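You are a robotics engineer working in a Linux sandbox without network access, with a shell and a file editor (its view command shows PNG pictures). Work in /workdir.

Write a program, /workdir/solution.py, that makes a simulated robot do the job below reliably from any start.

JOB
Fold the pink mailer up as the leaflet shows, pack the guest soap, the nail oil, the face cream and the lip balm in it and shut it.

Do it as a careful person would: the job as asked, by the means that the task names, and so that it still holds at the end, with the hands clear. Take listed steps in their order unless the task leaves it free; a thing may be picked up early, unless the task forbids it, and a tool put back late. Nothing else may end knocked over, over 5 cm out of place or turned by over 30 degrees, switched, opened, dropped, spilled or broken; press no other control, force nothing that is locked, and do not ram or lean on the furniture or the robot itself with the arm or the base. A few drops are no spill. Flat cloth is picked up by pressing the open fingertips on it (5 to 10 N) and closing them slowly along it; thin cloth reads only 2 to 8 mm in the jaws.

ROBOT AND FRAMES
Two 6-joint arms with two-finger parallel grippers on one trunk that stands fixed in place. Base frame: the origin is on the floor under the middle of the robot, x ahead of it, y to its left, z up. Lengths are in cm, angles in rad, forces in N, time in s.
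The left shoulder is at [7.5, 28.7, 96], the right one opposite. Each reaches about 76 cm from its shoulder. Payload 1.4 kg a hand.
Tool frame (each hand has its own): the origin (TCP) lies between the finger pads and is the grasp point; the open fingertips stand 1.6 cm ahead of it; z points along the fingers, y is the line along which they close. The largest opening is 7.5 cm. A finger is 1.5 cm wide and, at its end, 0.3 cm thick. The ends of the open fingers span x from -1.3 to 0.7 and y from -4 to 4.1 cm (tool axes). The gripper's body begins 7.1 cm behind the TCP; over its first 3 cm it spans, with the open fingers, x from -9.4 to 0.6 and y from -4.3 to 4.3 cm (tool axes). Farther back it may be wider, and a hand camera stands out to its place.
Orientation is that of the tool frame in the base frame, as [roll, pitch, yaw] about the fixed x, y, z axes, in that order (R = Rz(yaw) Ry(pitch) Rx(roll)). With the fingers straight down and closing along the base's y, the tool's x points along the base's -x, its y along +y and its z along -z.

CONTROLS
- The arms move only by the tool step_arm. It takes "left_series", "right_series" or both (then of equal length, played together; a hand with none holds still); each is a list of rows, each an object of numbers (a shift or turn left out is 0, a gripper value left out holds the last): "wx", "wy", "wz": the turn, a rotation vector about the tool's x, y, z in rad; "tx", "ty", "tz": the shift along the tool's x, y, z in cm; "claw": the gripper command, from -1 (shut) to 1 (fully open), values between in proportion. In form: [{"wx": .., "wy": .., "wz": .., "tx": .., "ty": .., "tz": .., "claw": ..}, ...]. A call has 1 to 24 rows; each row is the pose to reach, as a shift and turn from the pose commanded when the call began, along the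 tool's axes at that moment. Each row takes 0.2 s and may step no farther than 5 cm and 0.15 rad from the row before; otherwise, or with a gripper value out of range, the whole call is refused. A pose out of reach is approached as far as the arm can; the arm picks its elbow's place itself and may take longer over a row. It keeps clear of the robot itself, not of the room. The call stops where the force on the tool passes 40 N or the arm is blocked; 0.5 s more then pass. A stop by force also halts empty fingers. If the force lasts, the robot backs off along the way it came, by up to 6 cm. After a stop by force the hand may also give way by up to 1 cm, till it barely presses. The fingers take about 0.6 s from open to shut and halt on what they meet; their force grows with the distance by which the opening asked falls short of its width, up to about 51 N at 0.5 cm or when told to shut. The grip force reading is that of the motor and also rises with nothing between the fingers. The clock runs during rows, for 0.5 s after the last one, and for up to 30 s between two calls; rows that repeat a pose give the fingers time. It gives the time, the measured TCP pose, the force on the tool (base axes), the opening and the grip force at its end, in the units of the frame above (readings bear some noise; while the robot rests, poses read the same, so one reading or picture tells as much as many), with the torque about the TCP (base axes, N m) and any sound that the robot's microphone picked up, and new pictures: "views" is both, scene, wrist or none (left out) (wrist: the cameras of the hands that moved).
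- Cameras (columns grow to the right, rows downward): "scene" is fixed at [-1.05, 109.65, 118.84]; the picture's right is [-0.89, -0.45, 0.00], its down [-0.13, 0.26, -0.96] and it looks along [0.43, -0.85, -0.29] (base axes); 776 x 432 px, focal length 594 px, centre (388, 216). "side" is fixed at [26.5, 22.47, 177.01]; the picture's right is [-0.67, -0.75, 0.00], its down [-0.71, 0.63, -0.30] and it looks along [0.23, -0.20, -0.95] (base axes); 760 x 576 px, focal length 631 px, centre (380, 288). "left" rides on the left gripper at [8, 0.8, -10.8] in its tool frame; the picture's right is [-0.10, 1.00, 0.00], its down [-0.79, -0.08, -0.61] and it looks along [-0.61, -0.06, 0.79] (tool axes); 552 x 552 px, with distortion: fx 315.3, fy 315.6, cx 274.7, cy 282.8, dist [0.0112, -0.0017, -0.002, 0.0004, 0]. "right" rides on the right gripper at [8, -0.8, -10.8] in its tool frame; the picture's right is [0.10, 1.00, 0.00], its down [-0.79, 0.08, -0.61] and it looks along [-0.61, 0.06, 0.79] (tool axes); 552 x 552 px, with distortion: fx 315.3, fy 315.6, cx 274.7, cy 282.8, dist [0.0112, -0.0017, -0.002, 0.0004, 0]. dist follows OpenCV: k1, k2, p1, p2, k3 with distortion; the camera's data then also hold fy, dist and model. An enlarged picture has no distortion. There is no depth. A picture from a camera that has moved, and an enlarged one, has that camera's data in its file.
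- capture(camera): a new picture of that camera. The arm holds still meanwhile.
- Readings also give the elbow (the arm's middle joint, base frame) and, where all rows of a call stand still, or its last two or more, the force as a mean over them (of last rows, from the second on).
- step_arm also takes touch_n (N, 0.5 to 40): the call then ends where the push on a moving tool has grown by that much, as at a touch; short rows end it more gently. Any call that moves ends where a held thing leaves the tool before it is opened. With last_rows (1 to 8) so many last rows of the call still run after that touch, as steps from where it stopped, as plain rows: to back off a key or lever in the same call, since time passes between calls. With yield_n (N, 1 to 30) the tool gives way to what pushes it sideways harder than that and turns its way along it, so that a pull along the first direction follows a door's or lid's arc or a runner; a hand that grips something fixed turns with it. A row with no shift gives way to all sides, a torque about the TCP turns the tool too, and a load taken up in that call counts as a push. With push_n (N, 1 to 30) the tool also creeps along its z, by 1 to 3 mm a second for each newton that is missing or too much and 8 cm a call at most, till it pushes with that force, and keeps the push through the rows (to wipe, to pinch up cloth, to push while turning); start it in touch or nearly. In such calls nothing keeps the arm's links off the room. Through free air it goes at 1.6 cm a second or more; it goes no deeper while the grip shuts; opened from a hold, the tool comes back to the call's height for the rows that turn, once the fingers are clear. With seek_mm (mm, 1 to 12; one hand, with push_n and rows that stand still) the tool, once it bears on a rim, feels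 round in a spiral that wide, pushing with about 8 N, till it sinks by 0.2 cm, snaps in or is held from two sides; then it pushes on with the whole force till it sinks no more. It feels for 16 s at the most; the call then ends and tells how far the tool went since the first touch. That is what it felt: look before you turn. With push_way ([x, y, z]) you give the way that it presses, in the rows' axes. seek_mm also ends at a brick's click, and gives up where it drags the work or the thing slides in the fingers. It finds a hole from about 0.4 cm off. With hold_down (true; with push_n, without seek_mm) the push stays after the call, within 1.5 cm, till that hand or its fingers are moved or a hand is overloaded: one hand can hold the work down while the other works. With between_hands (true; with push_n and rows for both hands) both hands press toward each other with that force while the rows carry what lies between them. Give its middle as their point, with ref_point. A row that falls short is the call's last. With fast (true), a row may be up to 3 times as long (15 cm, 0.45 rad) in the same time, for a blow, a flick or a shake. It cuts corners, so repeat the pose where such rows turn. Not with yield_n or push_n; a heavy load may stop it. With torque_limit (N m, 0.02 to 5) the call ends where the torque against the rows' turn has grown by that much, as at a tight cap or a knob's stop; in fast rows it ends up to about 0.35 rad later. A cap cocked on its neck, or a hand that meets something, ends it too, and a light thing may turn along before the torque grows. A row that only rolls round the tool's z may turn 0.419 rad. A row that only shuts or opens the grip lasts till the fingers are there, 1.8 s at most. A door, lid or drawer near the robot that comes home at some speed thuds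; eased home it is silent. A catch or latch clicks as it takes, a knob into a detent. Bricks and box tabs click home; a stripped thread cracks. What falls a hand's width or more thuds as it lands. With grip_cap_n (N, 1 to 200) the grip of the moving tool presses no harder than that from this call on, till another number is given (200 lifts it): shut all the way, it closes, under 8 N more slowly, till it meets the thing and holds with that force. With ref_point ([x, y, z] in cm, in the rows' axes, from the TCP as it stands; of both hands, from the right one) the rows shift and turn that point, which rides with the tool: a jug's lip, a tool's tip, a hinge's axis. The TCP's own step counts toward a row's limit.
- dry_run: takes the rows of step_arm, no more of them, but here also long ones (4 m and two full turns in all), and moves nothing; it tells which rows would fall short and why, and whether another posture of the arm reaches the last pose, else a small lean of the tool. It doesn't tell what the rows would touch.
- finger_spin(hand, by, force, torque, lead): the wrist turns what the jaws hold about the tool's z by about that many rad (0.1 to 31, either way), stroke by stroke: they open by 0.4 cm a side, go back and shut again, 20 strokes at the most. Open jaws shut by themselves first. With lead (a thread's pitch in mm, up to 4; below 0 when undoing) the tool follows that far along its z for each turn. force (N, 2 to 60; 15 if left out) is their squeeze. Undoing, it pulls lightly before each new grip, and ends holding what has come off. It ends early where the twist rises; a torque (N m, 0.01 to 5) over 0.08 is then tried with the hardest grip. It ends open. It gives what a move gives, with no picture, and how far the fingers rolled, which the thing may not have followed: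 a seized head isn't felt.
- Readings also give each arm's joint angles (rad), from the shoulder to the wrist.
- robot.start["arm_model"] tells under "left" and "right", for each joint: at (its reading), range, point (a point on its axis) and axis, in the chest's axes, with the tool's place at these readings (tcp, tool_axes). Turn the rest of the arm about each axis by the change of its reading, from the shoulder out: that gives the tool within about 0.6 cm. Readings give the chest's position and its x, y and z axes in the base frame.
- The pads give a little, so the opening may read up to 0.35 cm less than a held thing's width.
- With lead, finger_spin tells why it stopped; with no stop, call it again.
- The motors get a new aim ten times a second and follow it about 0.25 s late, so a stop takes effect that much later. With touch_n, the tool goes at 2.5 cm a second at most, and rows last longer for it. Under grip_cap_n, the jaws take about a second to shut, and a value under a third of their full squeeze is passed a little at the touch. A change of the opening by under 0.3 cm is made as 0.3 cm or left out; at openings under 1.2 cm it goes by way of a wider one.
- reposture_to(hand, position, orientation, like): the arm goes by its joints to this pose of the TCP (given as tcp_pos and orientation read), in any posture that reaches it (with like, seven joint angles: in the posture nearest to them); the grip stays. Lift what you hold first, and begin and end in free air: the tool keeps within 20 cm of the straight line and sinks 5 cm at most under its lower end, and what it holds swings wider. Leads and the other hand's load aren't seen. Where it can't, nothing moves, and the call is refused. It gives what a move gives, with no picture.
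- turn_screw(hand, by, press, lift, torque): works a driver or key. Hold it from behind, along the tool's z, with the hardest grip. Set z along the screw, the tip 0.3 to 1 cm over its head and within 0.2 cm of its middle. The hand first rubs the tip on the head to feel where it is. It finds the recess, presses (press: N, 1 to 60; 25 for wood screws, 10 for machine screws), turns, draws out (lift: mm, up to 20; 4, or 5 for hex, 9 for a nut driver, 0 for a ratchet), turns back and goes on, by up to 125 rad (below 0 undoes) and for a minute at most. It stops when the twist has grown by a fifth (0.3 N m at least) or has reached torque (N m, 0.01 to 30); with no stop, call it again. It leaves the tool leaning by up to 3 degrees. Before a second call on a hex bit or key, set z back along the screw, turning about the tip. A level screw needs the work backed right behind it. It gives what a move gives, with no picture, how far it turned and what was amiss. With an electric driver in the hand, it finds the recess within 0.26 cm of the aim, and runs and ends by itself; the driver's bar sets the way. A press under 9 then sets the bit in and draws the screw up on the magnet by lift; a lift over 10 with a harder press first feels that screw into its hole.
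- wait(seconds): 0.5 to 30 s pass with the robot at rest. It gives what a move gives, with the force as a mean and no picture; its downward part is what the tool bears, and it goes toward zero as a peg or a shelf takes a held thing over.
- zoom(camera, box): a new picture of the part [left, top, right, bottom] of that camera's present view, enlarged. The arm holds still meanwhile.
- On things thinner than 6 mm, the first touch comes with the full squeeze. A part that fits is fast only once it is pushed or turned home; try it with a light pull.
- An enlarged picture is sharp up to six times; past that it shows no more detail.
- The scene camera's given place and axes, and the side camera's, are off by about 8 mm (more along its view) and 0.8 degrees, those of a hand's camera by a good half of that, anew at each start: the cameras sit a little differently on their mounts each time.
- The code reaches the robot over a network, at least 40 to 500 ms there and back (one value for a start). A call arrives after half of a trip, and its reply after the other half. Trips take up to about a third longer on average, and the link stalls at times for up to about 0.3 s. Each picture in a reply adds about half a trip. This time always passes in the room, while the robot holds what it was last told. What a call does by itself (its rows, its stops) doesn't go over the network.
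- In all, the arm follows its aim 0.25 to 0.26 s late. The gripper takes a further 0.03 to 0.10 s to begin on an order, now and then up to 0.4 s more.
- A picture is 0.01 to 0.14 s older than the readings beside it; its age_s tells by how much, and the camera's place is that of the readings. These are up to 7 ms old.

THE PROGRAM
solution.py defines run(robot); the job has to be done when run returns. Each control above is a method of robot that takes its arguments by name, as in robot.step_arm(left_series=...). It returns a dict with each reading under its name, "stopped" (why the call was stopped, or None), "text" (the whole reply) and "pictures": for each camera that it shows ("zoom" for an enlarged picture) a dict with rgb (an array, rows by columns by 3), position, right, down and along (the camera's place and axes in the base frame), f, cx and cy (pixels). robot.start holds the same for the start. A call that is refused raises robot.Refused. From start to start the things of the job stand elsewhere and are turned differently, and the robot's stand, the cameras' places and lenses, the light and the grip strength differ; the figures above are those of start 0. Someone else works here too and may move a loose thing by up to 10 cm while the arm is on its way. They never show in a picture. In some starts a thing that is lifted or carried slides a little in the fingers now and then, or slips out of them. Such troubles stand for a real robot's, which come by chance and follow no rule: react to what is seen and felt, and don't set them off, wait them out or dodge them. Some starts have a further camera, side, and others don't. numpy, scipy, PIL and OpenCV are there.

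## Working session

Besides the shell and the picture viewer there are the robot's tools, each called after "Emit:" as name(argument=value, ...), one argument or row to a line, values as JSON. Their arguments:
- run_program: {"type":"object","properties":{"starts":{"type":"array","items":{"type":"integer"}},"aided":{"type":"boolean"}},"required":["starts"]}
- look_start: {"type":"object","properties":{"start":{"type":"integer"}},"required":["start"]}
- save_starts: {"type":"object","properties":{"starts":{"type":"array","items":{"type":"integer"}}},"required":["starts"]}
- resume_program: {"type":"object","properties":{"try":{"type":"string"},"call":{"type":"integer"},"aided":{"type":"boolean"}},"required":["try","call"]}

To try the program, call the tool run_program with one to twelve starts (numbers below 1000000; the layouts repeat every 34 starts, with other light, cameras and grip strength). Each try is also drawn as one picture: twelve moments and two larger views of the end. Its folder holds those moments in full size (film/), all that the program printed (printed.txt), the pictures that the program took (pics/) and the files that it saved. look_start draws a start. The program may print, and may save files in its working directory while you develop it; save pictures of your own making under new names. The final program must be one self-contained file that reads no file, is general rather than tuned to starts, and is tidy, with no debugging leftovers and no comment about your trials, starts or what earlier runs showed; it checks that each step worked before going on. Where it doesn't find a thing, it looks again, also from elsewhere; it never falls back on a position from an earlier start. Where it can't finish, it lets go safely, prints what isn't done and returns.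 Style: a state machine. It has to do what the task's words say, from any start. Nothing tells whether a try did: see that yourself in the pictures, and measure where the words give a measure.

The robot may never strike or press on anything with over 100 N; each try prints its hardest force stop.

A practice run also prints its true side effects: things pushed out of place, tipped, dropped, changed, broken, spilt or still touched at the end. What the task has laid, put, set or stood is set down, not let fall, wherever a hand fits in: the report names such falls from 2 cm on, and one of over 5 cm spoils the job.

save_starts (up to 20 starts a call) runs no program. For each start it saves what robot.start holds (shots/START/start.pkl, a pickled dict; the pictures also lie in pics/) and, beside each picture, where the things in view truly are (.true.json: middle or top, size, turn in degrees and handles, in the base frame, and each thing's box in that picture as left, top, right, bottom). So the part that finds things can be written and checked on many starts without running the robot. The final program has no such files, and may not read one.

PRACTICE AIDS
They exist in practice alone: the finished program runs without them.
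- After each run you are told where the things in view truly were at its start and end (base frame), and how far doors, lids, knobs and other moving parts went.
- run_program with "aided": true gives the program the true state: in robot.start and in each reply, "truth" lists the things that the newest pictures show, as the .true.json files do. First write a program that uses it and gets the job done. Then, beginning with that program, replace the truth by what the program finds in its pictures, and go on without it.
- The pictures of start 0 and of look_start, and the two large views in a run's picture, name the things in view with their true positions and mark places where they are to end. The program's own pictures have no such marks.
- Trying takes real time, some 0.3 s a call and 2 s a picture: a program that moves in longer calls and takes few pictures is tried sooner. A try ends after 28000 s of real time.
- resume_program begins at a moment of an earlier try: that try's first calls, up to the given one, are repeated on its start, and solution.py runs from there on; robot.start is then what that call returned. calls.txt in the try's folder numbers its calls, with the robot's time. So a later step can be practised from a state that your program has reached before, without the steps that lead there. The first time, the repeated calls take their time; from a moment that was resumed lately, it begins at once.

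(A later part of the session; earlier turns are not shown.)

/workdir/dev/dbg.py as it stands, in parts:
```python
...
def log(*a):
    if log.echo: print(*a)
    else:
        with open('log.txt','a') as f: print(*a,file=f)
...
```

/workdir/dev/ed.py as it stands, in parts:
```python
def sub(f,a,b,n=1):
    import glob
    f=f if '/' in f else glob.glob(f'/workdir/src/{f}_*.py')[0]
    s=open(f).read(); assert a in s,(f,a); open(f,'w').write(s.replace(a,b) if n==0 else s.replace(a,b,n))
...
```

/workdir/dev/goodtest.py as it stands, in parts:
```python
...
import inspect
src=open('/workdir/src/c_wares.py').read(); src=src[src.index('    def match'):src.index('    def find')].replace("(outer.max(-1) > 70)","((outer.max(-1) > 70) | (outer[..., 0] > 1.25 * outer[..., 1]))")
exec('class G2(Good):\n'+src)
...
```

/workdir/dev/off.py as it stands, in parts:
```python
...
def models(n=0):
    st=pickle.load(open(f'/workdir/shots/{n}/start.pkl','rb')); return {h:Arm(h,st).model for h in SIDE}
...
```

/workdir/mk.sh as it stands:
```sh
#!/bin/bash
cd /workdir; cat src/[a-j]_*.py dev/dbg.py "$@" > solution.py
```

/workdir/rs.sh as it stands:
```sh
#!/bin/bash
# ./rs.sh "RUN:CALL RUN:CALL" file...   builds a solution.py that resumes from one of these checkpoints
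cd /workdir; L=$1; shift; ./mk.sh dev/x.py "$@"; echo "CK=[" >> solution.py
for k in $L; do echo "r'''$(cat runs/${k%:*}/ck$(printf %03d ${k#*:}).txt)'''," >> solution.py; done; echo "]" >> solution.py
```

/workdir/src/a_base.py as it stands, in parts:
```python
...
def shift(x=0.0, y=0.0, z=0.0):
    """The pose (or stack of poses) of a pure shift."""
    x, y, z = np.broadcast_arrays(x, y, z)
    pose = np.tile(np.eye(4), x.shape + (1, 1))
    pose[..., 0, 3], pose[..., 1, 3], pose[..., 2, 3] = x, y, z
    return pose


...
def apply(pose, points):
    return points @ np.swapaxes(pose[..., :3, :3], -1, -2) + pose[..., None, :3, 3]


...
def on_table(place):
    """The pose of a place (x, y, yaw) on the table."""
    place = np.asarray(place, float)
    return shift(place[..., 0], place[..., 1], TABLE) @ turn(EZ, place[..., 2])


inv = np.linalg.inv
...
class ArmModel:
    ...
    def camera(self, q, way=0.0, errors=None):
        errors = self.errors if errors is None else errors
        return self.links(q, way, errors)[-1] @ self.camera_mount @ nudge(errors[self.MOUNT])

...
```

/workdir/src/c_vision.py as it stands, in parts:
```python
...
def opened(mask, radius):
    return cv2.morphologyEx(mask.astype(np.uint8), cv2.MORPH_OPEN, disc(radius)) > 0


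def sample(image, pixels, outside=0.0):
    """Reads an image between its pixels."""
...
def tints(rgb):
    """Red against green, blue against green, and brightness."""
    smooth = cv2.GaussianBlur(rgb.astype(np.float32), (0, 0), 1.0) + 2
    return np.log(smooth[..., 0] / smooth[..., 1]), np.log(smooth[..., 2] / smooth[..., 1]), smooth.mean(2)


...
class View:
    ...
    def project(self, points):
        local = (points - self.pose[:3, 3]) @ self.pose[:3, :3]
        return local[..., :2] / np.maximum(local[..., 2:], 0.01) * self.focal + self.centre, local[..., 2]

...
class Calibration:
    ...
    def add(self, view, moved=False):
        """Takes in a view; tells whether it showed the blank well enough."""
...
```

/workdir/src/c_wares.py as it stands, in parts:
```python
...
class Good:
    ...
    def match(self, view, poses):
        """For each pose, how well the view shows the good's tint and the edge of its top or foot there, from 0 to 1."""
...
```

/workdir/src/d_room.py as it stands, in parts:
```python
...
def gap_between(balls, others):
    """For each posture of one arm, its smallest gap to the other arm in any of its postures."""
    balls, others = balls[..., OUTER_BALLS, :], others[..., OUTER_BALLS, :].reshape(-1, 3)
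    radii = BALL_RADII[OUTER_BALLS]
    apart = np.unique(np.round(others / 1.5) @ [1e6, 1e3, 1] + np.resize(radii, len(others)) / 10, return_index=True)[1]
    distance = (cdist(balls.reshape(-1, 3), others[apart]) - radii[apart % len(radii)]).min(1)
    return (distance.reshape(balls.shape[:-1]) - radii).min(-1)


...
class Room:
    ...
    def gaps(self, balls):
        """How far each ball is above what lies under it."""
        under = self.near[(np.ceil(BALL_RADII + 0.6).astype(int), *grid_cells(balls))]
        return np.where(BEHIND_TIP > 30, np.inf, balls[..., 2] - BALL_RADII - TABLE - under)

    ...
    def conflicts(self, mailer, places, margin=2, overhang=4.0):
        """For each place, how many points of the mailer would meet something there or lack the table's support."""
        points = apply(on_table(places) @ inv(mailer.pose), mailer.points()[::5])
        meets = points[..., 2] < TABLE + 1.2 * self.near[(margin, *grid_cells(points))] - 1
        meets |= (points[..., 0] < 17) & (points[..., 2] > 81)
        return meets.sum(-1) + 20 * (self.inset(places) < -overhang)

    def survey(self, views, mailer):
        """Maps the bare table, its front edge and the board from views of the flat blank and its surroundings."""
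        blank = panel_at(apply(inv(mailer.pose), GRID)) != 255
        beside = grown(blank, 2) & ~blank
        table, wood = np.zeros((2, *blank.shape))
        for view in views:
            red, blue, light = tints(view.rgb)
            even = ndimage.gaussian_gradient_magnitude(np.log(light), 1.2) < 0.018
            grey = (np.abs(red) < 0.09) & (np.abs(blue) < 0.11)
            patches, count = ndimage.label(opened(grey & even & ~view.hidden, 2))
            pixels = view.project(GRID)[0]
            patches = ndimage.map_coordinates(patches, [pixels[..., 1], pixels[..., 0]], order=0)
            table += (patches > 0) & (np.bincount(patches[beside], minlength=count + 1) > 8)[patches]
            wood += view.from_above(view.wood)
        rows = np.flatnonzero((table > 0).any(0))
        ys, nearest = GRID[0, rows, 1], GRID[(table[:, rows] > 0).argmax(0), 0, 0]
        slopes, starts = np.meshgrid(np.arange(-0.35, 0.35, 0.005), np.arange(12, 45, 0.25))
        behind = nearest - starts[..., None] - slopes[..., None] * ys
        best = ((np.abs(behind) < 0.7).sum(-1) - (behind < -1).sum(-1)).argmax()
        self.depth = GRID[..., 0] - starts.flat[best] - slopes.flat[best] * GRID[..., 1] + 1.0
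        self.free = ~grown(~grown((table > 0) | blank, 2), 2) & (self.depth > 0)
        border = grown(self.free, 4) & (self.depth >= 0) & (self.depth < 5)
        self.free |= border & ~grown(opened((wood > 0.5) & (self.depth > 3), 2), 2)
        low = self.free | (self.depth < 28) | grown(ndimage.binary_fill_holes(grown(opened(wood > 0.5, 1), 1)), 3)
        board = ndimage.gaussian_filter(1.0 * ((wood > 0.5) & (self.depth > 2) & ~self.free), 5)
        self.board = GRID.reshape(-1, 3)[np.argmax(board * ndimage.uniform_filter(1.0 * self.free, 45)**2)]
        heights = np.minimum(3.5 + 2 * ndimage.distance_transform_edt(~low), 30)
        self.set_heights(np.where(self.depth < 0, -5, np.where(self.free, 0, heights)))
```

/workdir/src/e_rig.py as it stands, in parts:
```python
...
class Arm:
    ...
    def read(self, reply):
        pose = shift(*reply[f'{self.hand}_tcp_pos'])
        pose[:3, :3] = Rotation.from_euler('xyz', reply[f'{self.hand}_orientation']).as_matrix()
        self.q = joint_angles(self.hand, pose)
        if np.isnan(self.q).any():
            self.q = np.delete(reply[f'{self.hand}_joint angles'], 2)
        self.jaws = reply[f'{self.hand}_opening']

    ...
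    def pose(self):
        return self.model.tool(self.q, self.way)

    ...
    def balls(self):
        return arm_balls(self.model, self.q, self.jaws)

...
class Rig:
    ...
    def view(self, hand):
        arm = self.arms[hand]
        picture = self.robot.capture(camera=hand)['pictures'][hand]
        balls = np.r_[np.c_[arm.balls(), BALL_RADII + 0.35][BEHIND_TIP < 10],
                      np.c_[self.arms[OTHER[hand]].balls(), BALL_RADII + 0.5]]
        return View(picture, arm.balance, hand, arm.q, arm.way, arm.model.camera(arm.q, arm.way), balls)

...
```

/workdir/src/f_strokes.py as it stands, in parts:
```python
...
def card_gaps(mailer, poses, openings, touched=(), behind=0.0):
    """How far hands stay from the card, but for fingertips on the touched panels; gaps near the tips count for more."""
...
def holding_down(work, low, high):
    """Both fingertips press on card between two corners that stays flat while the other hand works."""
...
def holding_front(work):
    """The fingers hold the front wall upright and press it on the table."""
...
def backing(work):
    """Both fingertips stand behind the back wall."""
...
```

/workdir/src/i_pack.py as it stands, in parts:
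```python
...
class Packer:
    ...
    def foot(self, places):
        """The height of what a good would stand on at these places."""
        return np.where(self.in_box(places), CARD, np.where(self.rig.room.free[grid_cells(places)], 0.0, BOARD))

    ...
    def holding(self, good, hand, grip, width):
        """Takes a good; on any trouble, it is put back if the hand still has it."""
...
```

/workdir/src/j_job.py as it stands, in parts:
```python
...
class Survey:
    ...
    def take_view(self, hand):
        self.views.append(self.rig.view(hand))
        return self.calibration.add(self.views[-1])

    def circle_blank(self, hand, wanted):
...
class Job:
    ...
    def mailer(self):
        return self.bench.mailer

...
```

```bash
cd /workdir && sed -n 48,58p dev/twin.py | cut -c1-250; timeout 570 python dev/mem.py 5 2>&1 | cut -c1-160 | tail -70
```

```text
    class Refused(Exception): pass
    twin=1; truth=None
    def __init__(s,n,edge=None):
        s.st=pickle.load(open(f'/workdir/shots/{n}/start.pkl','rb')); T=true_things(n); s.n=0; s.film=[]; s.maxf=0
        s.rooms=pickle.load(open('/workdir/dev/rooms.pkl','rb'))
        if n not in s.rooms: s.rooms[n]=dict(depth=_unflat(pickle.loads(zlib.decompress(base64.b85decode(CK[0])))['job'],{}).rig.room.depth.astype(float))
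        dp=s.rooms[n]['depth']; s.room=s.rooms[n]
        s.m=m=mujoco.MjModel.from_xml_string(twin_xml(T,(-dp[0,70],dp[0,70]-dp[0,71]))); s.d=d=mujoco.MjData(m)
        s.qa={h:m.joint(h+'0').qposadr[0] for h in SIDE}; s.ca=m.joint('c1').qposadr[0]; s.ci=np.array([m.joint(f'c{i}').qposadr[0] for i in range(1,17)]); s.cj=[m.joint(f'c{i}').id for i in range(1,17)]; s.k0=m.jnt_stiffness[s.cj]/PAR['K']*np.r_[[PA
        for k,h in enumerate(SIDE):
            a=Arm(h,s.st); s.mount[h]=a.model.camera_mount; d.qpos[s.qa[h]:][:8]=d.ctrl[8*k:][:8]=[*a.q,.0375,.0375]; s.cmd[h]=tool_pose(h,a.q); s.claw[h]=1
base [56, 116]
survey view held 1 extra 41 after 13 [76, 166]
survey gap_between held 78 extra 18 after 78 [157, 237]
survey viewpoints held 77 extra 20 after 77 [157, 237]
survey survey held 279 extra 47 after 280 [360, 450]
survey carry_out held 13 extra 314 after 280 [360, 450]
break_creases _workers held 33 extra 50 after 34 [360, 450]
break_creases card_gaps held 40 extra 91 after 40 [360, 450]
break_creases holding_down held 34 extra 98 after 39 [360, 450]
break_creases _holders held 34 extra 98 after 40 [360, 450]
break_creases gap_between held 40 extra 87 after 40 [360, 471]
break_creases plan held 33 extra 99 after 38 [360, 471]
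break_creases relocated held 34 extra 44 after 34 [361, 471]
break_creases confirm held 34 extra 44 after 34 [361, 471]
break_creases perform held 24 extra 108 after 34 [361, 471]
break_creases look held 34 extra 44 after 34 [361, 471]
break_creases perform held 34 extra 100 after 40 [361, 471]
break_creases perform held 40 extra 102 after 47 [361, 471]
raise_front perform held 47 extra 95 after 52 [361, 471]
raise_back conflicts held 66 extra 109 after 66 [361, 471]
raise_back other_places held 66 extra 110 after 66 [361, 471]
raise_back carry held 66 extra 45 after 66 [361, 471]
raise_back perform held 52 extra 123 after 74 [361, 471]
fold_ears card_gaps held 90 extra 266 after 90 [361, 590]
fold_ears perform held 74 extra 282 after 140 [361, 590]
fold_ears perform held 140 extra 348 after 272 [394, 684]
fold_ears perform held 272 extra 282 after 338 [464, 708]
fold_ears perform held 338 extra 282 after 404 [516, 770]
bend_sides perform held 404 extra 111 after 405 [517, 770]
bend_sides perform held 405 extra 45 after 406 [517, 770]
roll_sides _workers held 422 extra 63 after 425 [527, 770]
roll_sides beside held 422 extra 63 after 422 [527, 770]
roll_sides perform held 406 extra 125 after 433 [540, 770]
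roll_sides perform held 433 extra 47 after 436 [544, 770]
roll_sides perform held 436 extra 126 after 448 [557, 770]
roll_sides perform held 448 extra 47 after 450 [559, 770]
roll_sides perform held 450 extra 113 after 453 [562, 770]
roll_sides perform held 453 extra 47 after 456 [566, 770]
roll_sides perform held 456 extra 113 after 459 [566, 770]
roll_sides perform held 459 extra 47 after 462 [573, 770]
```

```bash
cd /workdir && sed -n 1,358p src/c_vision.py
```

```text
# ---------------------------------------------------------------- seeing

def disc(radius):
    return cv2.getStructuringElement(cv2.MORPH_ELLIPSE, (2 * radius + 1, 2 * radius + 1))


def grown(mask, radius):
    return cv2.dilate(mask.astype(np.uint8), disc(radius)) > 0


def opened(mask, radius):
    return cv2.morphologyEx(mask.astype(np.uint8), cv2.MORPH_OPEN, disc(radius)) > 0


def sample(image, pixels, outside=0.0):
    """Reads an image between its pixels."""
    if pixels.size == 0:
        return np.zeros(pixels.shape[:-1] + image.shape[2:], np.float32)
    chart = pixels.reshape(len(pixels), -1, 2).astype(np.float32)
    read = cv2.remap(np.asarray(image, np.float32), chart, None, cv2.INTER_LINEAR, borderValue=[outside] * 3)
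    return read.reshape(pixels.shape[:-1] + image.shape[2:])


def tints(rgb):
    """Red against green, blue against green, and brightness."""
    smooth = cv2.GaussianBlur(rgb.astype(np.float32), (0, 0), 1.0) + 2
    return np.log(smooth[..., 0] / smooth[..., 1]), np.log(smooth[..., 2] / smooth[..., 1]), smooth.mean(2)


class WhiteBalance:
    """Takes a camera's colour cast from the grey table, which fills most of its pictures."""

    def __init__(self):
        self.counts = np.zeros((30, 50))

    def correct(self, rgb):
        red, blue, light = tints(rgb)
        lit = (light > 90) & (light < 235)
        self.counts += np.histogram2d(red[lit], blue[lit], self.counts.shape, [[-0.17, 0.13], [-0.25, 0.25]])[0]
        i, j = np.unravel_index(cv2.GaussianBlur(self.counts, (0, 0), 1.5).argmax(), self.counts.shape)
        return rgb * np.exp([0.165 - 0.01 * i, 0, 0.245 - 0.01 * j]).astype(np.float32)


class View:
    """A hand camera's picture, without distortion and colour cast, and the camera's true pose."""

    def __init__(self, picture, balance, hand, q, way, pose, robot_balls):
        self.hand, self.q, self.way, self.pose = hand, q, way, pose
        self.focal = picture['f']
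        self.centre = np.array([picture['cx'], picture['cy']]) - 0.5
        plain = np.array([[self.focal, 0, self.centre[0]], [0, self.focal, self.centre[1]], [0, 0, 1]])
        lens, distortion = plain.copy(), np.array(picture.get('dist', np.zeros(5)))
        lens[1, 1] = picture.get('fy', self.focal)
        rgb = cv2.undistort(np.ascontiguousarray(picture['rgb']), lens, distortion, None, plain)
        self.rgb = balance.correct(rgb)
        self.smooth = cv2.GaussianBlur(self.rgb, (0, 0), 0.7)
        red, blue, light = tints(self.rgb)
        robot = np.zeros(light.shape, np.uint8)
        for pixel, depth, radius in zip(*self.project(robot_balls[:, :3]), robot_balls[:, 3]):
            if depth > 3:
                cv2.circle(robot, tuple(int(c) for c in pixel), int(self.focal * radius / depth), 1, -1)
        self.pink = (red > 0.12) & (blue > -0.1) & (blue < 0.75 * red) & (light > np.where(robot, 65, 30))
        self.wood = (red > 0.06) & (blue < -0.17) & (light > 60)
        self.hidden = grown((opened((light < 80) & ~self.pink, 4) | (rgb.max(2) == 0) | (robot > 0)) & ~self.pink, 3)
        self.evidence = np.where(self.pink, 1.0, self.hidden - 1.0)[::2, ::2]

    def project(self, points):
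        local = (points - self.pose[:3, 3]) @ self.pose[:3, :3]
        return local[..., :2] / np.maximum(local[..., 2:], 0.01) * self.focal + self.centre, local[..., 2]

    def on_level(self, pixels, height):
        """Where the rays through these pixels meet a level plane."""
        rays = np.c_[(pixels - self.centre) / self.focal, np.ones(len(pixels))] @ self.pose[:3, :3].T
        return self.pose[:3, 3] + rays * (height - self.pose[2, 3]) / np.minimum(rays[:, 2:], -1e-3)

    def from_above(self, image, outside=0.0):
        """The image laid on the table's grid."""
        return sample(image, self.project(GRID)[0], outside)


GRID = np.stack(np.meshgrid(np.arange(0.0, 105), np.arange(-70.0, 85), [TABLE], indexing='ij'), -1)[:, :, 0]


def find_flat_blank(views):
    """The place of the flat blank that fits the pink in the views best, and the share of it that is seen."""
    pink = sum(view.from_above(view.pink) for view in views)
    seen = sum(1 - view.from_above(view.hidden, 1.0) for view in views)
    evidence = np.pad((2 * pink - seen) / np.maximum(seen, 1), 29).astype(np.float32)
    patch = np.stack(np.meshgrid(np.arange(-29.0, 30), np.arange(-29.0, 30), [0.0], indexing='ij'), -1)[:, :, 0]
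    best = (-1.0, None)
    for yaw in np.arange(-180, 180, 3) * DEG:
        shape = (panel_at(patch @ turn(EZ, yaw)[:3, :3]) != 255).astype(np.float32)
        score = cv2.matchTemplate(evidence, shape, cv2.TM_CCORR) / shape.sum()
        cell = np.unravel_index(score.argmax(), score.shape)
        if score[cell] > best[0]:
            best = (score[cell], np.array([*GRID[cell][:2], yaw]))
    return best[1], best[0]


def card_hits(frames, eye, points):
    """For each panel, at which fraction of the way from the eye to each point the ray meets it; inf if not."""
    back = inv(frames)
    start, end = apply(back, eye[None]), apply(back, points)
    fraction = start[..., 2] / (start[..., 2] - end[..., 2] + 1e-9)
    meets = panel_at(start + fraction[..., None] * (end - start)) == np.arange(len(frames))[:, None]
    return np.where(meets & (fraction > 0), fraction, np.inf)


class Edges:
    """The points of the mailer's edges that a view should show."""

    def __init__(self, mailer, view):
        self.frames = mailer.frames()
        eye = view.pose[:3, 3]
        frames = self.frames[RIM_PANEL]
        point = apply(frames, RIM_POINT[:, None])[:, 0]
        outward, normal = np.einsum('nij,nj->ni', frames[:, :3, :3], RIM_OUT), frames[:, :3, 2]
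        across = unit(np.cross(point - eye, np.cross(normal, outward)))
        across *= np.sign((across * outward).sum(1))[:, None]
        normal = normal * np.sign(((eye - point) * normal).sum(1))[:, None]
        point = point + CARD / 2 * np.where(RIM_CUT[:, None], normal, across)
        pixel, depth = view.project(point)
        cut = RIM_CUT & (-CARD * (across * normal).sum(1) * view.focal > 1.5 * depth)
        shown = (depth > 3) & (sample(view.hidden, pixel, 1.0) < 0.01)
        point, across, pixel, depth, panel, cut = (a[shown] for a in (point, across, pixel, depth, RIM_PANEL, cut))
        reach = np.linalg.norm(point - eye, axis=1)
        inside = card_hits(self.frames, eye, point - 0.12 * across)
        inside[panel, np.arange(len(panel))] = np.inf
        beside = card_hits(self.frames, eye, point + across * (4.5 * depth / view.focal)[:, None])
        outline, behind = np.isinf(beside.min(0)), self.frames[beside.argmin(0)]
        stands_out = (np.abs(((point - behind[:, :3, 3]) * behind[:, :3, 2]).sum(1)) > 0.6) & (beside.min(0) > 1)
        shown = ((inside.min(0) - 1) * reach > -0.3) & (outline | stands_out)
        self.point, self.across, self.pixel, self.panel, self.outline, self.cut = (
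            a[shown] for a in (point, across, pixel, panel, outline, cut))
        step = (view.project(self.point + 0.01 * self.across)[0] - self.pixel) / 0.01
        self.scale, self.normal = np.linalg.norm(step, axis=1), unit(step)

    def profiles(self, image, offsets, outside=0.0):
        return sample(image, self.pixel[:, None] + offsets[:, None] * self.normal[:, None], outside)

    def contrast(self, change):
        """The card's pink ends at its outline and at its grey cut faces; elsewhere only the brightness changes."""
        return np.where((self.outline | self.cut)[:, None], change @ [0.9, -1.5, 0.6], np.abs(change.mean(2)))

    def support(self, view, slack):
        """How clearly each edge shows within so many pixels of its place, from 0 to 1."""
        colours = self.profiles(view.smooth, np.arange(-slack - 1.0, slack + 2))
        clear = colours.mean((1, 2)) * np.where(self.outline | self.cut, 0.07, 0.12) + 3
        return np.clip(1.5 * self.contrast(colours[:, :-2] - colours[:, 2:]).max(1) / clear - 0.5, 0, 1)

    def search(self, view, reach):
        """How many pixels outward each edge truly lies, and which of them were found."""
        rows = np.arange(len(self.pixel))
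        if reach > 4:
            offsets = np.arange(-reach - 4.0, reach + 5)
            pink = self.profiles(view.pink, offsets)
            bare = 1 - pink - 3 * self.profiles(view.hidden, offsets, 1.0)
            n = len(offsets)
            step = sum(pink[:, 4 - k:n - 4 - k] + bare[:, 4 + k:n - 4 + k] for k in range(1, 5)) / 8
            best = (step - 0.15 * np.abs(offsets[4:-4]) / reach).argmax(1)
            return offsets[4:-4][best], self.outline & (step[rows, best] > 0.8)
        offsets = np.arange(-reach - 2, reach + 2.01, 0.25)
        colours = ndimage.gaussian_filter1d(self.profiles(view.rgb, offsets), 2.5, axis=1)
        step = self.contrast(colours[:, :-8] - colours[:, 8:])
        weight = np.maximum(step - 0.7 * step.max(1, keepdims=True), 1e-9)
        found = (weight * offsets[4:-4]).sum(1) / weight.sum(1)
        return found, (step.max(1) > 8) & (np.abs(found) < reach)

    def slopes(self, mailer, view):
        """How the edges move in the picture with the mailer's place, its creases and the camera's pose."""
        pull = self.across * self.scale[:, None]
        moment = np.cross(self.point, pull)
        axes = np.einsum('nij,nj->ni', self.frames[:, :3, :3], CREASE_AXIS)
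        pivots = apply(self.frames, CREASE_AT[:, None])[:, 0]
        moved = 1.0 * MOVES_WITH[self.panel] - MOVES_WITH[NAMES.index(mailer.lying)]
        by_crease = (moment @ axes.T - pull @ np.cross(axes, pivots).T) * moved
        by_place = np.c_[pull[:, :2], np.cross(self.point - mailer.pose[:3, 3], pull)[:, 2]]
        by_camera = -np.c_[pull @ view.pose[:3, :3], np.cross(self.point - view.pose[:3, 3], pull) @ view.pose[:3, :3]]
        return np.c_[by_place, by_crease], by_camera


def locate_camera(mailer, view):
    """The camera's pose in the frame of a mailer of known shape and its information matrix, or None."""
    for reach in (40, 30, 20, 14, 8, 5, 3, 3, 3):
        edges = Edges(mailer, view)
        miss, found = edges.search(view, reach)
        if found.sum() < 50:
            return None
        miss, slopes = miss[found], edges.slopes(mailer, view)[1][found]
        noise = reach / 3 if reach > 4 else 0.5
        damping = np.diag([1, 1, 1, 100, 100, 100]) * (1 if reach > 10 else 0.01)
        change = np.zeros(6)
        for _ in range(4):
            weighted = slopes.T / (noise**2 + (miss - slopes @ change)**2)
            information = weighted @ slopes
            change = np.linalg.solve(information + damping, weighted @ miss)
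        view.pose = view.pose @ nudge(change)
    if (np.abs(miss - slopes @ change) < 0.8).sum() < 0.7 * len(found):
        return None
    return inv(mailer.pose) @ view.pose, information


def refine(mailer, views, spread, reaches=(12, 8, 5, 3, 3, 2)):
    """Fits place and creases, whose errors have about this spread, to the edges in the views."""
    spread = np.r_[spread, np.tile([0.05] * 3 + [0.12 * DEG] * 3, len(views))]
    total, count = np.zeros(len(spread)), 3 + len(NAMES)
    for reach in reaches:
        misses, rows = [], []
        for k, view in enumerate(views):
            edges = Edges(mailer, view)
            miss, found = edges.search(view, reach)
            slopes = np.zeros((len(miss), len(spread)))
            slopes[:, :count], slopes[:, count + 6 * k:count + 6 * k + 6] = edges.slopes(mailer, view)
            misses.append(miss[found])
            rows.append(slopes[found])
        miss, slopes, change = np.concatenate(misses), np.concatenate(rows), np.zeros(len(spread))
        for noise in np.array([3, 2, 1, 1]) * (reach / 3 if reach > 4 else 0.5):
            weighted = slopes.T / (noise**2 + (miss - slopes @ change)**2) / 4
            information = weighted @ slopes + np.diag(spread**-2.0)
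            change = np.linalg.solve(information, weighted @ miss - total / spread**2)
        total[:count] += change[:count]
        mailer = Mailer(mailer.place + change[:3], mailer.angles + change[3:count], mailer.lying)
    return mailer, np.sqrt(np.diag(inv(information)))[:count]


def overlap(mailer, view):
    """The area of pink within the mailer's silhouette, less the area that is seen not to be pink."""
    silhouette = np.zeros(view.evidence.shape, np.uint8)
    for frame, outline in zip(mailer.frames(), OUTLINES):
        pixels = np.clip(view.project(apply(frame, outline))[0], -5000, 5000)
        cv2.fillPoly(silhouette, [np.round(4 * pixels).astype(np.int32)], 1, shift=3)
    return view.evidence[silhouette > 0].sum() * (2 * 35 / view.focal)**2


def agreement(mailer, views, slack=1):
    """How well the mailer's silhouette and edges, give or take so many pixels, match the views."""
    total = 0.0
    for view in views:
        edges = Edges(mailer, view)
        total += (edges.support(view, slack) - 0.45).sum() + overlap(mailer, view)
    return total


def variants(mailer, name):
    """The mailer with one crease at other angles; a side flap also curls."""
    if 'outer' in name:
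        curls = ((0, 0), (12, 10), (28, 22), (35, 45), (38, 70), (55, 63), (62, 110), (75, 104), (93, 86))
        names = [name.replace('outer', part) for part in FLAP]
        changes = [dict(zip(names, (angle, *curl))) for angle in range(0, 91, 6)
                   for curl in curls if angle >= sum(curl) / 2 - 30]
    else:
        changes = [{name: angle} for angle in range(0, 93 if name == 'lid' else 113, 4)]
    return [mailer.changed(change, lying=mailer.lying) for change in changes]


def relocated(mailer, views):
    """The mailer at the nearby place where it matches the views best."""
    places = mailer.place + np.mgrid[-13.5:14:1.5, -13.5:14:1.5, -0.6:0.61:0.12].reshape(3, -1).T
    points = apply(on_table(places) @ inv(mailer.pose), mailer.points()[::11])
    cover = sum(sample(view.evidence, view.project(points)[0] / 2).mean(1) for view in views)
    spread = np.r_[2, 2, 8 * DEG, [2 * DEG] * len(NAMES)]
    options = [refine(Mailer(place, mailer.angles, mailer.lying), views, spread, (14, 8, 5, 3))[0]
               for place in [mailer.place, *places[np.argsort(-cover)[[0, 2, 6]]]]]
    return Mailer(max(options, key=lambda option: agreement(option, views, 2)).place, mailer.angles, mailer.lying)


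def fit_shape(mailer, views, loose, fixed):
    """Fits the mailer to the views. Loose creases may be at any angle; others, unless fixed, need good evidence."""
    spread = np.r_[1, 1, 4 * DEG, [(0.01 if name in fixed else 6 if name in loose else 2.5) * DEG for name in NAMES]]

    def settled(shape):
        shape = refine(shape, views, spread, (8, 5, 3, 3, 2))[0]
        return agreement(shape, views), shape

    score, mailer = settled(mailer.changed(fixed, lying=mailer.lying))
    for name in [name for name in [*loose, *NAMES[1:]] if name not in fixed and name.split()[-1] not in FLAP[1:]]:
        options = variants(mailer, name)
        option = options[np.argmax([agreement(option, views, 2) for option in options])]
        if np.abs(option.angles - mailer.angles).max() > 3 * DEG:
            merit, option = settled(option)
            if merit > score + (2 if name in loose else 10):
                score, mailer = merit, option
    return mailer


def shown_share(mailer, views, slack=2):
    """The share of the mailer's edges that the views show where they should be."""
    support = np.concatenate([Edges(mailer, view).support(view, slack) for view in views])
    return support.sum() / max(len(support), 40 * len(views))


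class Calibration:
    """Fits the errors of both arms to views of the flat blank, which may lie elsewhere from view to view."""

    def __init__(self, models):
        self.models = models
        self.views, self.poses, self.weights, self.spots = [], [], [], []
        self.places = []

    def add(self, view, moved=False):
        """Takes in a view; tells whether it showed the blank well enough."""
        place, share = find_flat_blank([view])
        located = locate_camera(Mailer(place), view) if share > 0.3 else None
        if located is None:
            view.pose = self.models[view.hand].camera(view.q, view.way)
            return False
        scatter = 9 * inv(located[1]) + np.diag([0.03] * 3 + [0.1 * DEG] * 3)**2
        self.views.append(view)
        self.poses.append(located[0])
        self.weights.append(inv(np.linalg.cholesky(scatter)))
        self.spots.append(self.spots[-1] + moved if self.spots else 0)
        best = self._fit(np.array(self.spots))
        if best[0] > 60 + 12 * len(self.views):
            order = np.arange(len(self.spots))
            splits = [self._fit(self.spots + (order >= k)) for k in order[1:] if self.spots[k] == self.spots[k - 1]]
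            best = min([best] + [fit for fit in splits if fit[0] < 0.6 * best[0]], key=lambda fit: fit[0])
        _, self.spots, self.places, errors = best
        for model, found in zip(self.models.values(), errors):
            model.errors = found
        for seen in self.views:
            seen.pose = self.models[seen.hand].camera(seen.q, seen.way)
        return True

    def count(self, hand):
        return sum(view.hand == hand for view in self.views)

    def _fit(self, spots):
        poses, weights = np.array(self.poses), np.array(self.weights)
        q, way = np.array([v.q for v in self.views]), np.array([v.way for v in self.views])
        own = [np.array([v.hand == hand for v in self.views]) for hand in self.models]

        def unpack(x):
            return ArmModel.USUAL + ArmModel.SPREAD * x[:72].reshape(2, 36), x[72:].reshape(-1, 3)

        def cameras(errors):
            result = np.zeros_like(poses)
            for model, rows, guess in zip(self.models.values(), own, errors):
                result[rows] = model.camera(q[rows], way[rows], guess)
            return result

        def misses(x):
            errors, places = unpack(x)
            six = as_six(inv(on_table(places)[spots] @ poses) @ cameras(errors))
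            return np.r_[np.einsum('nij,nj->ni', weights, six).ravel(), x[:72]]

        blanks = cameras([ArmModel.USUAL] * 2) @ inv(poses)
        firsts = blanks[np.searchsorted(spots, np.arange(spots[-1] + 1))]
        x = np.r_[np.zeros(72), np.c_[firsts[:, :2, 3], np.arctan2(firsts[:, 1, 0], firsts[:, 0, 0])].ravel()]
        for _ in range(3):
            miss = misses(x)
            slopes = np.array([misses(x + step) - miss for step in 1e-5 * np.eye(len(x))]).T / 1e-5
            x = x - np.linalg.lstsq(slopes, miss, rcond=None)[0]
        errors, places = unpack(x)
        return (misses(x)**2).sum(), [int(spot) for spot in spots], places, errors
```

```bash
cd /workdir && sed -n 30,52p src/f_strokes.py; grep -n "holding" src/*.py; grep -n "def apply" -A6 src/a_base.py; grep -n "conflicts" src/*.py; grep -n "Stroke(\|super().__init__" src/*.py
```

```text
    """Where a crease springs back to after it was held at an angle for so long."""
    return (0.66 - 0.12 * np.exp(-dwell / 7)) * (angle - 12)


def effort(rest, angle):
    """The share of its full moment with which a crease that rests at one angle resists being held at another."""
    return np.clip((angle - rest) / (12 + 0.6 * rest), -1, 1)


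def side_parts(side):
    return [name for name in NAMES if side in name and 'wing' not in name]


def card_gaps(mailer, poses, openings, touched=(), behind=0.0):
    """How far hands stay from the card, but for fingertips on the touched panels; gaps near the tips count for more."""
    back, radii = BEHIND_TIP[:len(HAND_BALLS)], HAND_BALLS[:, 3]
    balls = hand_balls(mailer.pose @ poses, openings)
    distance = np.minimum(mailer.distance(balls, [name for name in NAMES if name not in touched]),
                          np.where(back > behind, mailer.distance(balls, touched), np.inf))
    return ((distance - radii) * np.clip(7 / back, 1, 3)).min(-1)


def swept(shapes):
src/f_strokes.py:86:        self.holding = lambda: holding_down(self, (-11, -21), (22, 21))
src/f_strokes.py:142:def holding_down(work, low, high):
src/f_strokes.py:232:    stroke.holding = lambda: holding_down(stroke, (8, -12), (14, 12))
src/f_strokes.py:399:def holding_front(work):
src/f_strokes.py:416:        self.holding = lambda: holding_front(self)
src/f_strokes.py:526:    stroke.holding = lambda: holding_front(stroke)
src/f_strokes.py:539:    stroke.holding = lambda: holding_front(stroke)
src/f_strokes.py:561:    stroke.holding, stroke.inset = lambda: backing(stroke), 2.5
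src/g_plan.py:46:        return self.stroke.holding()
src/h_bench.py:79:        """Moves a hand along poses at which it pushes with these forces; a holding hand braces against them."""
src/i_pack.py:156:    def holding(self, good, hand, grip, width):
src/i_pack.py:186:        with self.holding(good, hand, grips.poses[best], grips.widths[best]):
src/i_pack.py:212:            with self.holding(good, plan.hand, grips.poses[grip], grips.widths[grip]):
55:def apply(pose, points):
56-    return points @ np.swapaxes(pose[..., :3, :3], -1, -2) + pose[..., None, :3, 3]
57-
58-
59-def unit(vectors):
60-    return vectors / (np.linalg.norm(vectors, axis=-1, keepdims=True) + 1e-12)
61-
src/d_room.py:97:    def conflicts(self, mailer, places, margin=2, overhang=4.0):
src/g_plan.py:155:        places = places[room.conflicts(mailer, places, 3, 1.0) == 0]
src/h_bench.py:192:        allowed = room.conflicts(self.mailer, start)
src/h_bench.py:198:            if (room.conflicts(self.mailer, path) <= (allowed + 2) * (np.arange(len(path)) < 3)).all():
src/i_pack.py:194:        places = places[(then > now + 8) & (self.rig.room.conflicts(mailer, places, 3, 1.0) == 0)]
src/f_strokes.py:150:    stroke = Stroke(work.mailer, work.random, len(u), touched=np.array(NAMES)[flat], behind=6, opening=opening,
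src/f_strokes.py:344:    stroke = Stroke(mailer, random, 30000, touched=(name,), behind=1.5)
src/f_strokes.py:396:    return releasing(drawing_up(Stroke(mailer, random, 300), side, 9), 5.5)
src/f_strokes.py:545:    stroke = Stroke(work.mailer, work.random, 3000, touched=('back', 'lid'), behind=2.5, opening=WIDE, pace=0.7)
src/f_strokes.py:560:    stroke = Stroke(mailer, random, 2000, held=mailer['lid'] > 30, touched=('lid', 'tuck'), behind=6, pace=0.6)
src/f_strokes.py:595:    stroke = Stroke(mailer, random, 600, held=False, touched=('lid', 'tuck'), behind=6, opening=4.0, pace=0.7)
src/i_pack.py:34:    stroke = Stroke(mailer, random, fits.sum(), held=False, behind=0.0, pace=0.6)
```

```bash
cd /workdir && sed -n 142,160p src/f_strokes.py; sed -n 399,404p src/f_strokes.py; sed -n 55,75p src/a_base.py; grep -n "card_gaps\|\.rgb\|\.smooth" src/*.py; sed -n 55,77p src/c_wares.py
```

```text
def holding_down(work, low, high):
    """Both fingertips press on card between two corners that stays flat while the other hand works."""
    flat = np.flatnonzero(np.all([key.shape.frames()[:, 2, 2] > np.cos(8 * DEG) for key in work.keys if key.held], 0))
    ways = work.random.uniform([*low, -180, -56, 2], [*high, 180, 30, 7], (80000, 5))
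    for x, y in itertools.product((-1, 1), (-1j, 1j)):
        corner = ways[:, :2] @ [1, 1j] + (x + y * (ways[:, 4] / 2 + 0.7)) * np.exp(1j * ways[:, 2] * DEG)
        ways = ways[np.isin(panel_at(np.c_[corner.real, corner.imag]), flat)]
    u, v, heading, pitch, opening = ways[:10000].T
    stroke = Stroke(work.mailer, work.random, len(u), touched=np.array(NAMES)[flat], behind=6, opening=opening,
                    pace=0.7)
    stroke.costs += np.maximum(np.maximum(np.abs(u) - HALF_DEPTH, np.abs(v) - HALF_WIDTH), 0) / 80
    for height in (3, 0):
        stroke.add(pose=hand_pose(spot(u, v, CARD + height), heading, 0, pitch))
    stroke.hold_during(work.keys, 19)
    stroke.add(force=0.0)
    stroke.add(pose=stroke.keys[0].pose)
    return stroke


def holding_front(work):
    """The fingers hold the front wall upright and press it on the table."""
    stroke = taking_front(work.mailer, work.random, 1500)
    stroke.move(work.mailer.changed({'front': 92}), force=-3 * EZ)
    stroke.hold_during(work.keys, 15)
    stroke.add(force=0.0)
def apply(pose, points):
    return points @ np.swapaxes(pose[..., :3, :3], -1, -2) + pose[..., None, :3, 3]


def unit(vectors):
    return vectors / (np.linalg.norm(vectors, axis=-1, keepdims=True) + 1e-12)


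def capped(vector, length):
    return unit(vector) * min(np.linalg.norm(vector), length)


def wrap(angle):
    return (angle + np.pi) % (2 * np.pi) - np.pi


def on_table(place):
    """The pose of a place (x, y, yaw) on the table."""
    place = np.asarray(place, float)
    return shift(place[..., 0], place[..., 1], TABLE) @ turn(EZ, place[..., 2])

src/c_vision.py:57:        self.rgb = balance.correct(rgb)
src/c_vision.py:58:        self.smooth = cv2.GaussianBlur(self.rgb, (0, 0), 0.7)
src/c_vision.py:59:        red, blue, light = tints(self.rgb)
src/c_vision.py:149:        colours = self.profiles(view.smooth, np.arange(-slack - 1.0, slack + 2))
src/c_vision.py:165:        colours = ndimage.gaussian_filter1d(self.profiles(view.rgb, offsets), 2.5, axis=1)
src/c_wares.py:47:            return sample(view.smooth, view.project(apply(poses, self.rim(margin) * [1, 1, level]))[0])
src/c_wares.py:61:        pixels = np.argwhere((self.tinted(view.smooth) & ~view.hidden)[::3, ::3])[:, ::-1] * 3
src/d_room.py:110:            red, blue, light = tints(view.rgb)
src/f_strokes.py:43:def card_gaps(mailer, poses, openings, touched=(), behind=0.0):
src/f_strokes.py:115:        gaps = card_gaps(shape, key.pose[clear], key.opening[clear], key.touched, key.behind)
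        near = apply(inv(poses), view.pose[None, :3, 3])[:, 0, :2] @ self.rim()[:, :2].T > 0
        tint = self.tinted(colours(-0.5, 1)).mean(-1) + (near * self.tinted(colours(0, 0.5))).mean(-1)
        return np.minimum(tint / 0.6, 1) * np.maximum(edges(1), 0.8 * near * edges(0)).mean(-1)

    def find(self, view, near, radius, foot, random):
        """The good's best pose within a radius, and its match; `foot` gives the height of the ground."""
        pixels = np.argwhere((self.tinted(view.smooth) & ~view.hidden)[::3, ::3])[:, ::-1] * 3
        points = view.on_level(pixels, TABLE + BOARD + self.size[2])
        points = np.r_[points[np.linalg.norm((points - near)[:, :2], axis=1) < radius], [near]]
        places = np.resize(points[:, :2], (np.clip(len(points), 4000, 30000), 2))
        places = np.c_[places, random.uniform(0, np.pi, len(places))]
        for spread in (0.5, 0.3, 0.15, 0):
            matches = self.match(view, shift(z=foot(places)) @ on_table(places))
            best = places[np.argsort(-matches)[:1 if spread > 0.2 else 20]].mean(0)
            places = best + random.normal(0, [spread, spread, spread / 3], (600, 3))
        return shift(z=foot(places)[0]) @ on_table(best), matches.max()


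def list_goods():
    return [Good('guest soap', (5.4, 3.4, 2.0), (-0.7, -0.075), (-0.5, 0.02)),
            Good('nail oil', (5.6, 2.4, 2.4), (-0.7, 0.0), (0.09, 0.8)),
            Good('face cream', (3.6, 3.6, 2.6), (-0.09, 0.28), (-0.16, 0.13)),
            Good('lip balm', (3.4, 3.4, 1.7), (0.0, 0.6), (-4.0, -0.53))]
```

```bash
cd /workdir && cat > /tmp/fx.py <<'EOF'
exec(open('/workdir/dev/ed.py').read())
V='/workdir/src/c_vision.py'; W='/workdir/src/c_wares.py'
sub('a','''def unit(vectors):''','''def in_batches(function, *stacks, size=500):
    """Applies a function to long stacks piece by piece, which takes little memory."""
    starts = range(0, max(len(stacks[0]), 1), size)
    return np.concatenate([function(*(stack[k:k + size] for stack in stacks)) for k in starts])


def unit(vectors):''')
sub(V,'''        self.evidence = np.where(self.pink, 1.0, self.hidden - 1.0)[::2, ::2]
''','''        even = ndimage.gaussian_gradient_magnitude(np.log(light), 1.2) < 0.018
        self.bare = opened((np.abs(red) < 0.09) & (np.abs(blue) < 0.11) & even & ~self.hidden, 2)
        self.evidence = np.where(self.pink, 1.0, self.hidden - 1.0)[::2, ::2].copy()

    def keep_masks_only(self):
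        self.rgb = self.smooth = None
''')
sub('d','''            red, blue, light = tints(view.rgb)
            even = ndimage.gaussian_gradient_magnitude(np.log(light), 1.2) < 0.018
            grey = (np.abs(red) < 0.09) & (np.abs(blue) < 0.11)
            patches, count = ndimage.label(opened(grey & even & ~view.hidden, 2))
''','''            patches, count = ndimage.label(view.bare)
''')
sub('j','''        self.views.append(self.rig.view(hand))
        return self.calibration.add(self.views[-1])
''','''        view = self.rig.view(hand)
        self.calibration.add(view)
        view.keep_masks_only()
        self.views.append(view)
''')
sub(V,'''    def add(self, view, moved=False):
        """Takes in a view; tells whether it showed the blank well enough."""''','''    def add(self, view):
        """Takes in a view, if it shows the blank well enough."""''')
sub(V,'''            view.pose = self.models[view.hand].camera(view.q, view.way)
            return False
''','''            view.pose = self.models[view.hand].camera(view.q, view.way)
            return
''')
sub(V,"self.spots[-1] + moved if self.spots else 0","self.spots[-1] if self.spots else 0")
sub(V,'''            seen.pose = self.models[seen.hand].camera(seen.q, seen.way)
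        return True
''','''            seen.pose = self.models[seen.hand].camera(seen.q, seen.way)
''')
sub(V,'''    places = mailer.place + np.mgrid[-13.5:14:1.5, -13.5:14:1.5, -0.6:0.61:0.12].reshape(3, -1).T
    points = apply(on_table(places) @ inv(mailer.pose), mailer.points()[::11])
    cover = sum(sample(view.evidence, view.project(points)[0] / 2).mean(1) for view in views)
''','''    places = mailer.place + np.mgrid[-13.5:14:1.5, -13.5:14:1.5, -0.6:0.61:0.12].reshape(3, -1).T
    points = apply(inv(mailer.pose), mailer.points()[::11])

    def on_pink(poses):
        return sum(sample(view.evidence, view.project(apply(poses, points))[0] / 2).mean(1) for view in views)

    cover = in_batches(on_pink, on_table(places))
''')
sub(W,"matches = self.match(view, shift(z=foot(places)) @ on_table(places))","matches = in_batches(functools.partial(self.match, view), shift(z=foot(places)) @ on_table(places))")
sub('d','''    distance = (cdist(balls.reshape(-1, 3), others[apart]) - radii[apart % len(radii)]).min(1)
''','''    others, other_radii = others[apart], radii[apart % len(radii)]
    distance = in_batches(lambda some: (cdist(some, others) - other_radii).min(1), balls.reshape(-1, 3))
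''')
sub('f','''def card_gaps(mailer, poses, openings, touched=(), behind=0.0):''','''def card_gaps(mailer, touched, behind, poses, openings):''')
sub('f','''        gaps = card_gaps(shape, key.pose[clear], key.opening[clear], key.touched, key.behind)
        self.gaps[clear] = np.minimum(self.gaps[clear], gaps)
''','''        gaps = functools.partial(card_gaps, shape, key.touched, key.behind)
        self.gaps[clear] = np.minimum(self.gaps[clear], in_batches(gaps, key.pose[clear], key.opening[clear]))
''')
sub('f',"self.holding = lambda: holding_down(self, (-11, -21), (22, 21))","self.holding = holding_down")
sub('f',"def holding_down(work, low, high):","def holding_down(work, low=(-11, -21), high=(22, 21)):")
sub('f',"stroke.holding = lambda: holding_down(stroke, (8, -12), (14, 12))","stroke.holding = functools.partial(holding_down, low=(8, -12), high=(14, 12))")
sub('f',"self.holding = lambda: holding_front(self)","self.holding = holding_front")
sub('f',"stroke.holding = lambda: holding_front(stroke)","stroke.holding = holding_front",0)
sub('f',"lambda: backing(stroke), 2.5","backing, 2.5")
sub('g',"self.stroke.holding()","self.stroke.holding(self.stroke)")
sub('g',"places = places[room.conflicts(mailer, places, 3, 1.0) == 0]","places = places[room.takes(mailer, places)]")
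sub('i',"(self.rig.room.conflicts(mailer, places, 3, 1.0) == 0)]","self.rig.room.takes(mailer, places)]")
sub('d','''    def survey(self''','''    def takes(self, mailer, places):
        """For each place, whether the mailer can lie there with room to spare."""
        return in_batches(lambda some: self.conflicts(mailer, some, 3, 1.0), places) == 0

    def survey(self''')
EOF
python /tmp/fx.py; python dev/lint.py; ./mk.sh dev/x.py; timeout 570 python dev/mem.py 5 2>&1 | cut -c1-160 | tail -70
```

```text
used once: ['__getitem__', '__name__']
long []
base [56, 116]
survey view held 1 extra 41 after 11 [79, 166]
survey survey held 57 extra 42 after 57 [145, 237]
survey carry_out held 11 extra 88 after 57 [145, 237]
break_creases _workers held 15 extra 50 after 16 [145, 237]
break_creases _holders held 16 extra 16 after 22 [145, 237]
break_creases plan held 15 extra 50 after 21 [145, 237]
break_creases confirm held 16 extra 41 after 24 [145, 237]
break_creases perform held 6 extra 60 after 24 [145, 237]
break_creases look held 24 extra 48 after 31 [146, 237]
break_creases perform held 31 extra 46 after 31 [153, 237]
break_creases perform held 21 extra 48 after 21 [153, 237]
raise_front perform held 21 extra 45 after 21 [153, 237]
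raise_back carry held 35 extra 42 after 35 [153, 237]
raise_back perform held 21 extra 56 after 21 [153, 237]
fold_ears perform held 21 extra 107 after 25 [166, 273]
fold_ears perform held 25 extra 136 after 29 [232, 301]
fold_ears perform held 29 extra 107 after 33 [232, 301]
fold_ears perform held 33 extra 107 after 37 [232, 301]
bend_sides perform held 37 extra 43 after 37 [232, 301]
bend_sides perform held 37 extra 41 after 37 [232, 301]
roll_sides _workers held 53 extra 63 after 56 [232, 301]
roll_sides beside held 53 extra 63 after 53 [232, 301]
roll_sides plan held 51 extra 65 after 52 [232, 301]
roll_sides other_places held 52 extra 63 after 52 [232, 301]
roll_sides perform held 37 extra 79 after 37 [232, 301]
roll_sides perform held 37 extra 43 after 37 [232, 301]
roll_sides perform held 37 extra 56 after 38 [232, 301]
roll_sides perform held 38 extra 43 after 38 [232, 301]
roll_sides perform held 38 extra 44 after 38 [232, 301]
roll_sides perform held 38 extra 43 after 39 [232, 301]
roll_sides perform held 39 extra 44 after 39 [232, 301]
roll_sides perform held 39 extra 43 after 39 [232, 301]
```

```bash
cd /workdir && grep -n -B3 -m1 "^-- pack" runs/075_start39/log.txt | cut -c1-150; ls runs/075_start39/ck*.txt | tr '\n' ' ' | sed 's/runs.075_start39.//g'; echo; for s in 40 41 43 45; do echo == $s; python dev/sum.py 075 $s | cut -c1-170 | grep -i -B1 -A1 "trouble\|lost\|moved" | head -20; done
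```

```text
267-      . 424 r err [-0.   0.  -0.3] F [-0.1 -0.2  0.5] jaw 3.55 
268-  LOOK 428 1302s n2 sh0.88 cpu5 (43.71 16.11 5.6)  front=91 back=90 lfe=90 lbe=97 lo=90 lt=93 li=86 rfe=85 rbe=84 ro=89 rt=93 ri=86 
269-       err (-0.01 0.05 -0.7) lbe=8
270:-- pack guest soap
ck054.txt ck076.txt ck094.txt ck106.txt ck125.txt ck139.txt ck152.txt ck163.txt ck178.txt ck189.txt ck203.txt ck216.txt ck229.txt ck240.txt ck285.txt ck300.txt ck315.txt ck334.txt ck349.txt ck364.txt ck379.txt ck394.txt ck413.txt ck428.txt ck444.txt ck459.txt ck477.txt ck493.txt ck508.txt ck520.txt ck536.txt ck547.txt ck568.txt ck589.txt ck610.txt ck621.txt ck636.txt ck646.txt 
== 40
turning_page drag > 61  (37 6 33) 
[r-0.54 @61] T:67 right lost card; > 72  
turning_page [r-0.77 @72] T:79 right lost card; > 85  back=10
turning_page [r-0.86 @85] > 103  back=36 front=62
== 41
turning_page drag > 67  (40 6 72) 
[r-0.37 @67] T:73 right lost card; > 78  back=4
turning_page [r-0.23 @78] T:84 right lost card; > 90  lid=4
turning_page [r-0.66 @90] > 111  back=36 front=61
--
[l-1.21 @519] > 540  lid=4 lw=90
wing r [r-0.97 @540] T:553 right lost card; > 559  lid=9 tuck=52 rw=21
== 43
turning_page drag > 65  (40 18 -16) 
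[l-0.47 @65] T:71 left lost card; > 76  
turning_page [l-0.40 @76] T:82 left lost card; > 87  (43 19 -23) back=21
turning_page [l-0.15 @87] T:89 mailer has been moved; > 94   ERR  (-0.34 0.09 0.2)
turning_page [l-0.14 @94] > 112  back=36 front=62
--
[l-0.73 @576] > 597  lw=90
wing r [r-0.82 @597] T:610 right lost card; > 616  (32 4 -7) tuck=49 lid=4 rw=12
wing r carry > 627  (33 5 17) 
== 45
drag > 74  (44 8 -27) 
[l-0.19 @74] T:80 left lost card; > 85  (50 8 -32) back=15
turning_page drag > 95  (43 9 -28) 
```

```bash
cd /workdir && ./rs.sh 075_start39:428; rm -f /tmp/mem/log.txt; timeout 570 python dev/mem.py 5 2>&1 | cut -c1-160 | tail -30; grep -v "^      \." /tmp/mem/log.txt | grep -i "trouble\|error\|PACKED\|END" | cut -c1-150 | head -30
```

```text
roll_sides plan held 25 extra 23 after 27 [107, 191]
roll_sides perform held 21 extra 44 after 21 [102, 198]
roll_sides perform held 21 extra 43 after 21 [128, 200]
roll_sides perform held 21 extra 44 after 22 [105, 202]
roll_sides _workers held 26 extra 37 after 27 [126, 202]
roll_sides plan held 26 extra 38 after 27 [126, 202]
roll_sides perform held 22 extra 45 after 22 [99, 204]
roll_sides perform held 22 extra 44 after 22 [105, 204]
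roll_sides perform held 22 extra 45 after 22 [107, 204]
roll_sides perform held 22 extra 43 after 23 [106, 204]
pack_goods grips held 23 extra 28 after 23 [125, 204]
pack_goods putting_in held 23 extra 207 after 57 [154, 370]
pack_goods pack held 23 extra 207 after 27 [128, 370]
pack_goods carry held 32 extra 42 after 32 [144, 370]
pack_goods pack held 27 extra 76 after 27 [144, 370]
pack_goods pack held 27 extra 76 after 28 [146, 370]
pack_goods pack held 28 extra 184 after 32 [129, 370]
pack_goods pack held 32 extra 129 after 34 [122, 370]
fold_tuck perform held 34 extra 55 after 34 [160, 370]
fold_wings perform held 34 extra 113 after 38 [169, 370]
fold_wings perform held 38 extra 89 after 42 [204, 370]
fold_wings perform held 42 extra 104 after 46 [173, 370]
shut_lid perform held 46 extra 50 after 46 [176, 370]
shut_lid perform held 46 extra 41 after 47 [176, 370]
shut_lid perform held 47 extra 41 after 47 [176, 370]
shut_lid perform held 47 extra 41 after 47 [176, 370]
shut_lid perform held 47 extra 41 after 47 [176, 370]
shut_lid perform held 47 extra 41 after 47 [176, 370]
shut_lid perform held 47 extra 41 after 47 [176, 370]
The mailer is folded, packed and shut.
  PACKED 570 guest soap [1.6 0.1 0.3] yaw 94
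  PACKED 601 nail oil [-2.3  0.   0.3] yaw 89
  PACKED 617 face cream [1.  5.3 0.3] yaw 102
  PACKED 632 lip balm [ 1.2 -5.1  0.3] yaw -156
TROUBLE 755 the card does not go home
TROUBLE 765 the card does not go home
TROUBLE 775 the card does not go home
TROUBLE 786 the card does not go home
END 813 854.5999999936151 clicks 4 cpu 381 {'left': array([0.21, 0.63, 0.46, 0.54, 0.46, 0.35]), 'right': array([0.17, 0.64, 0.48, 0.47, 0.44, 0.36])}
```

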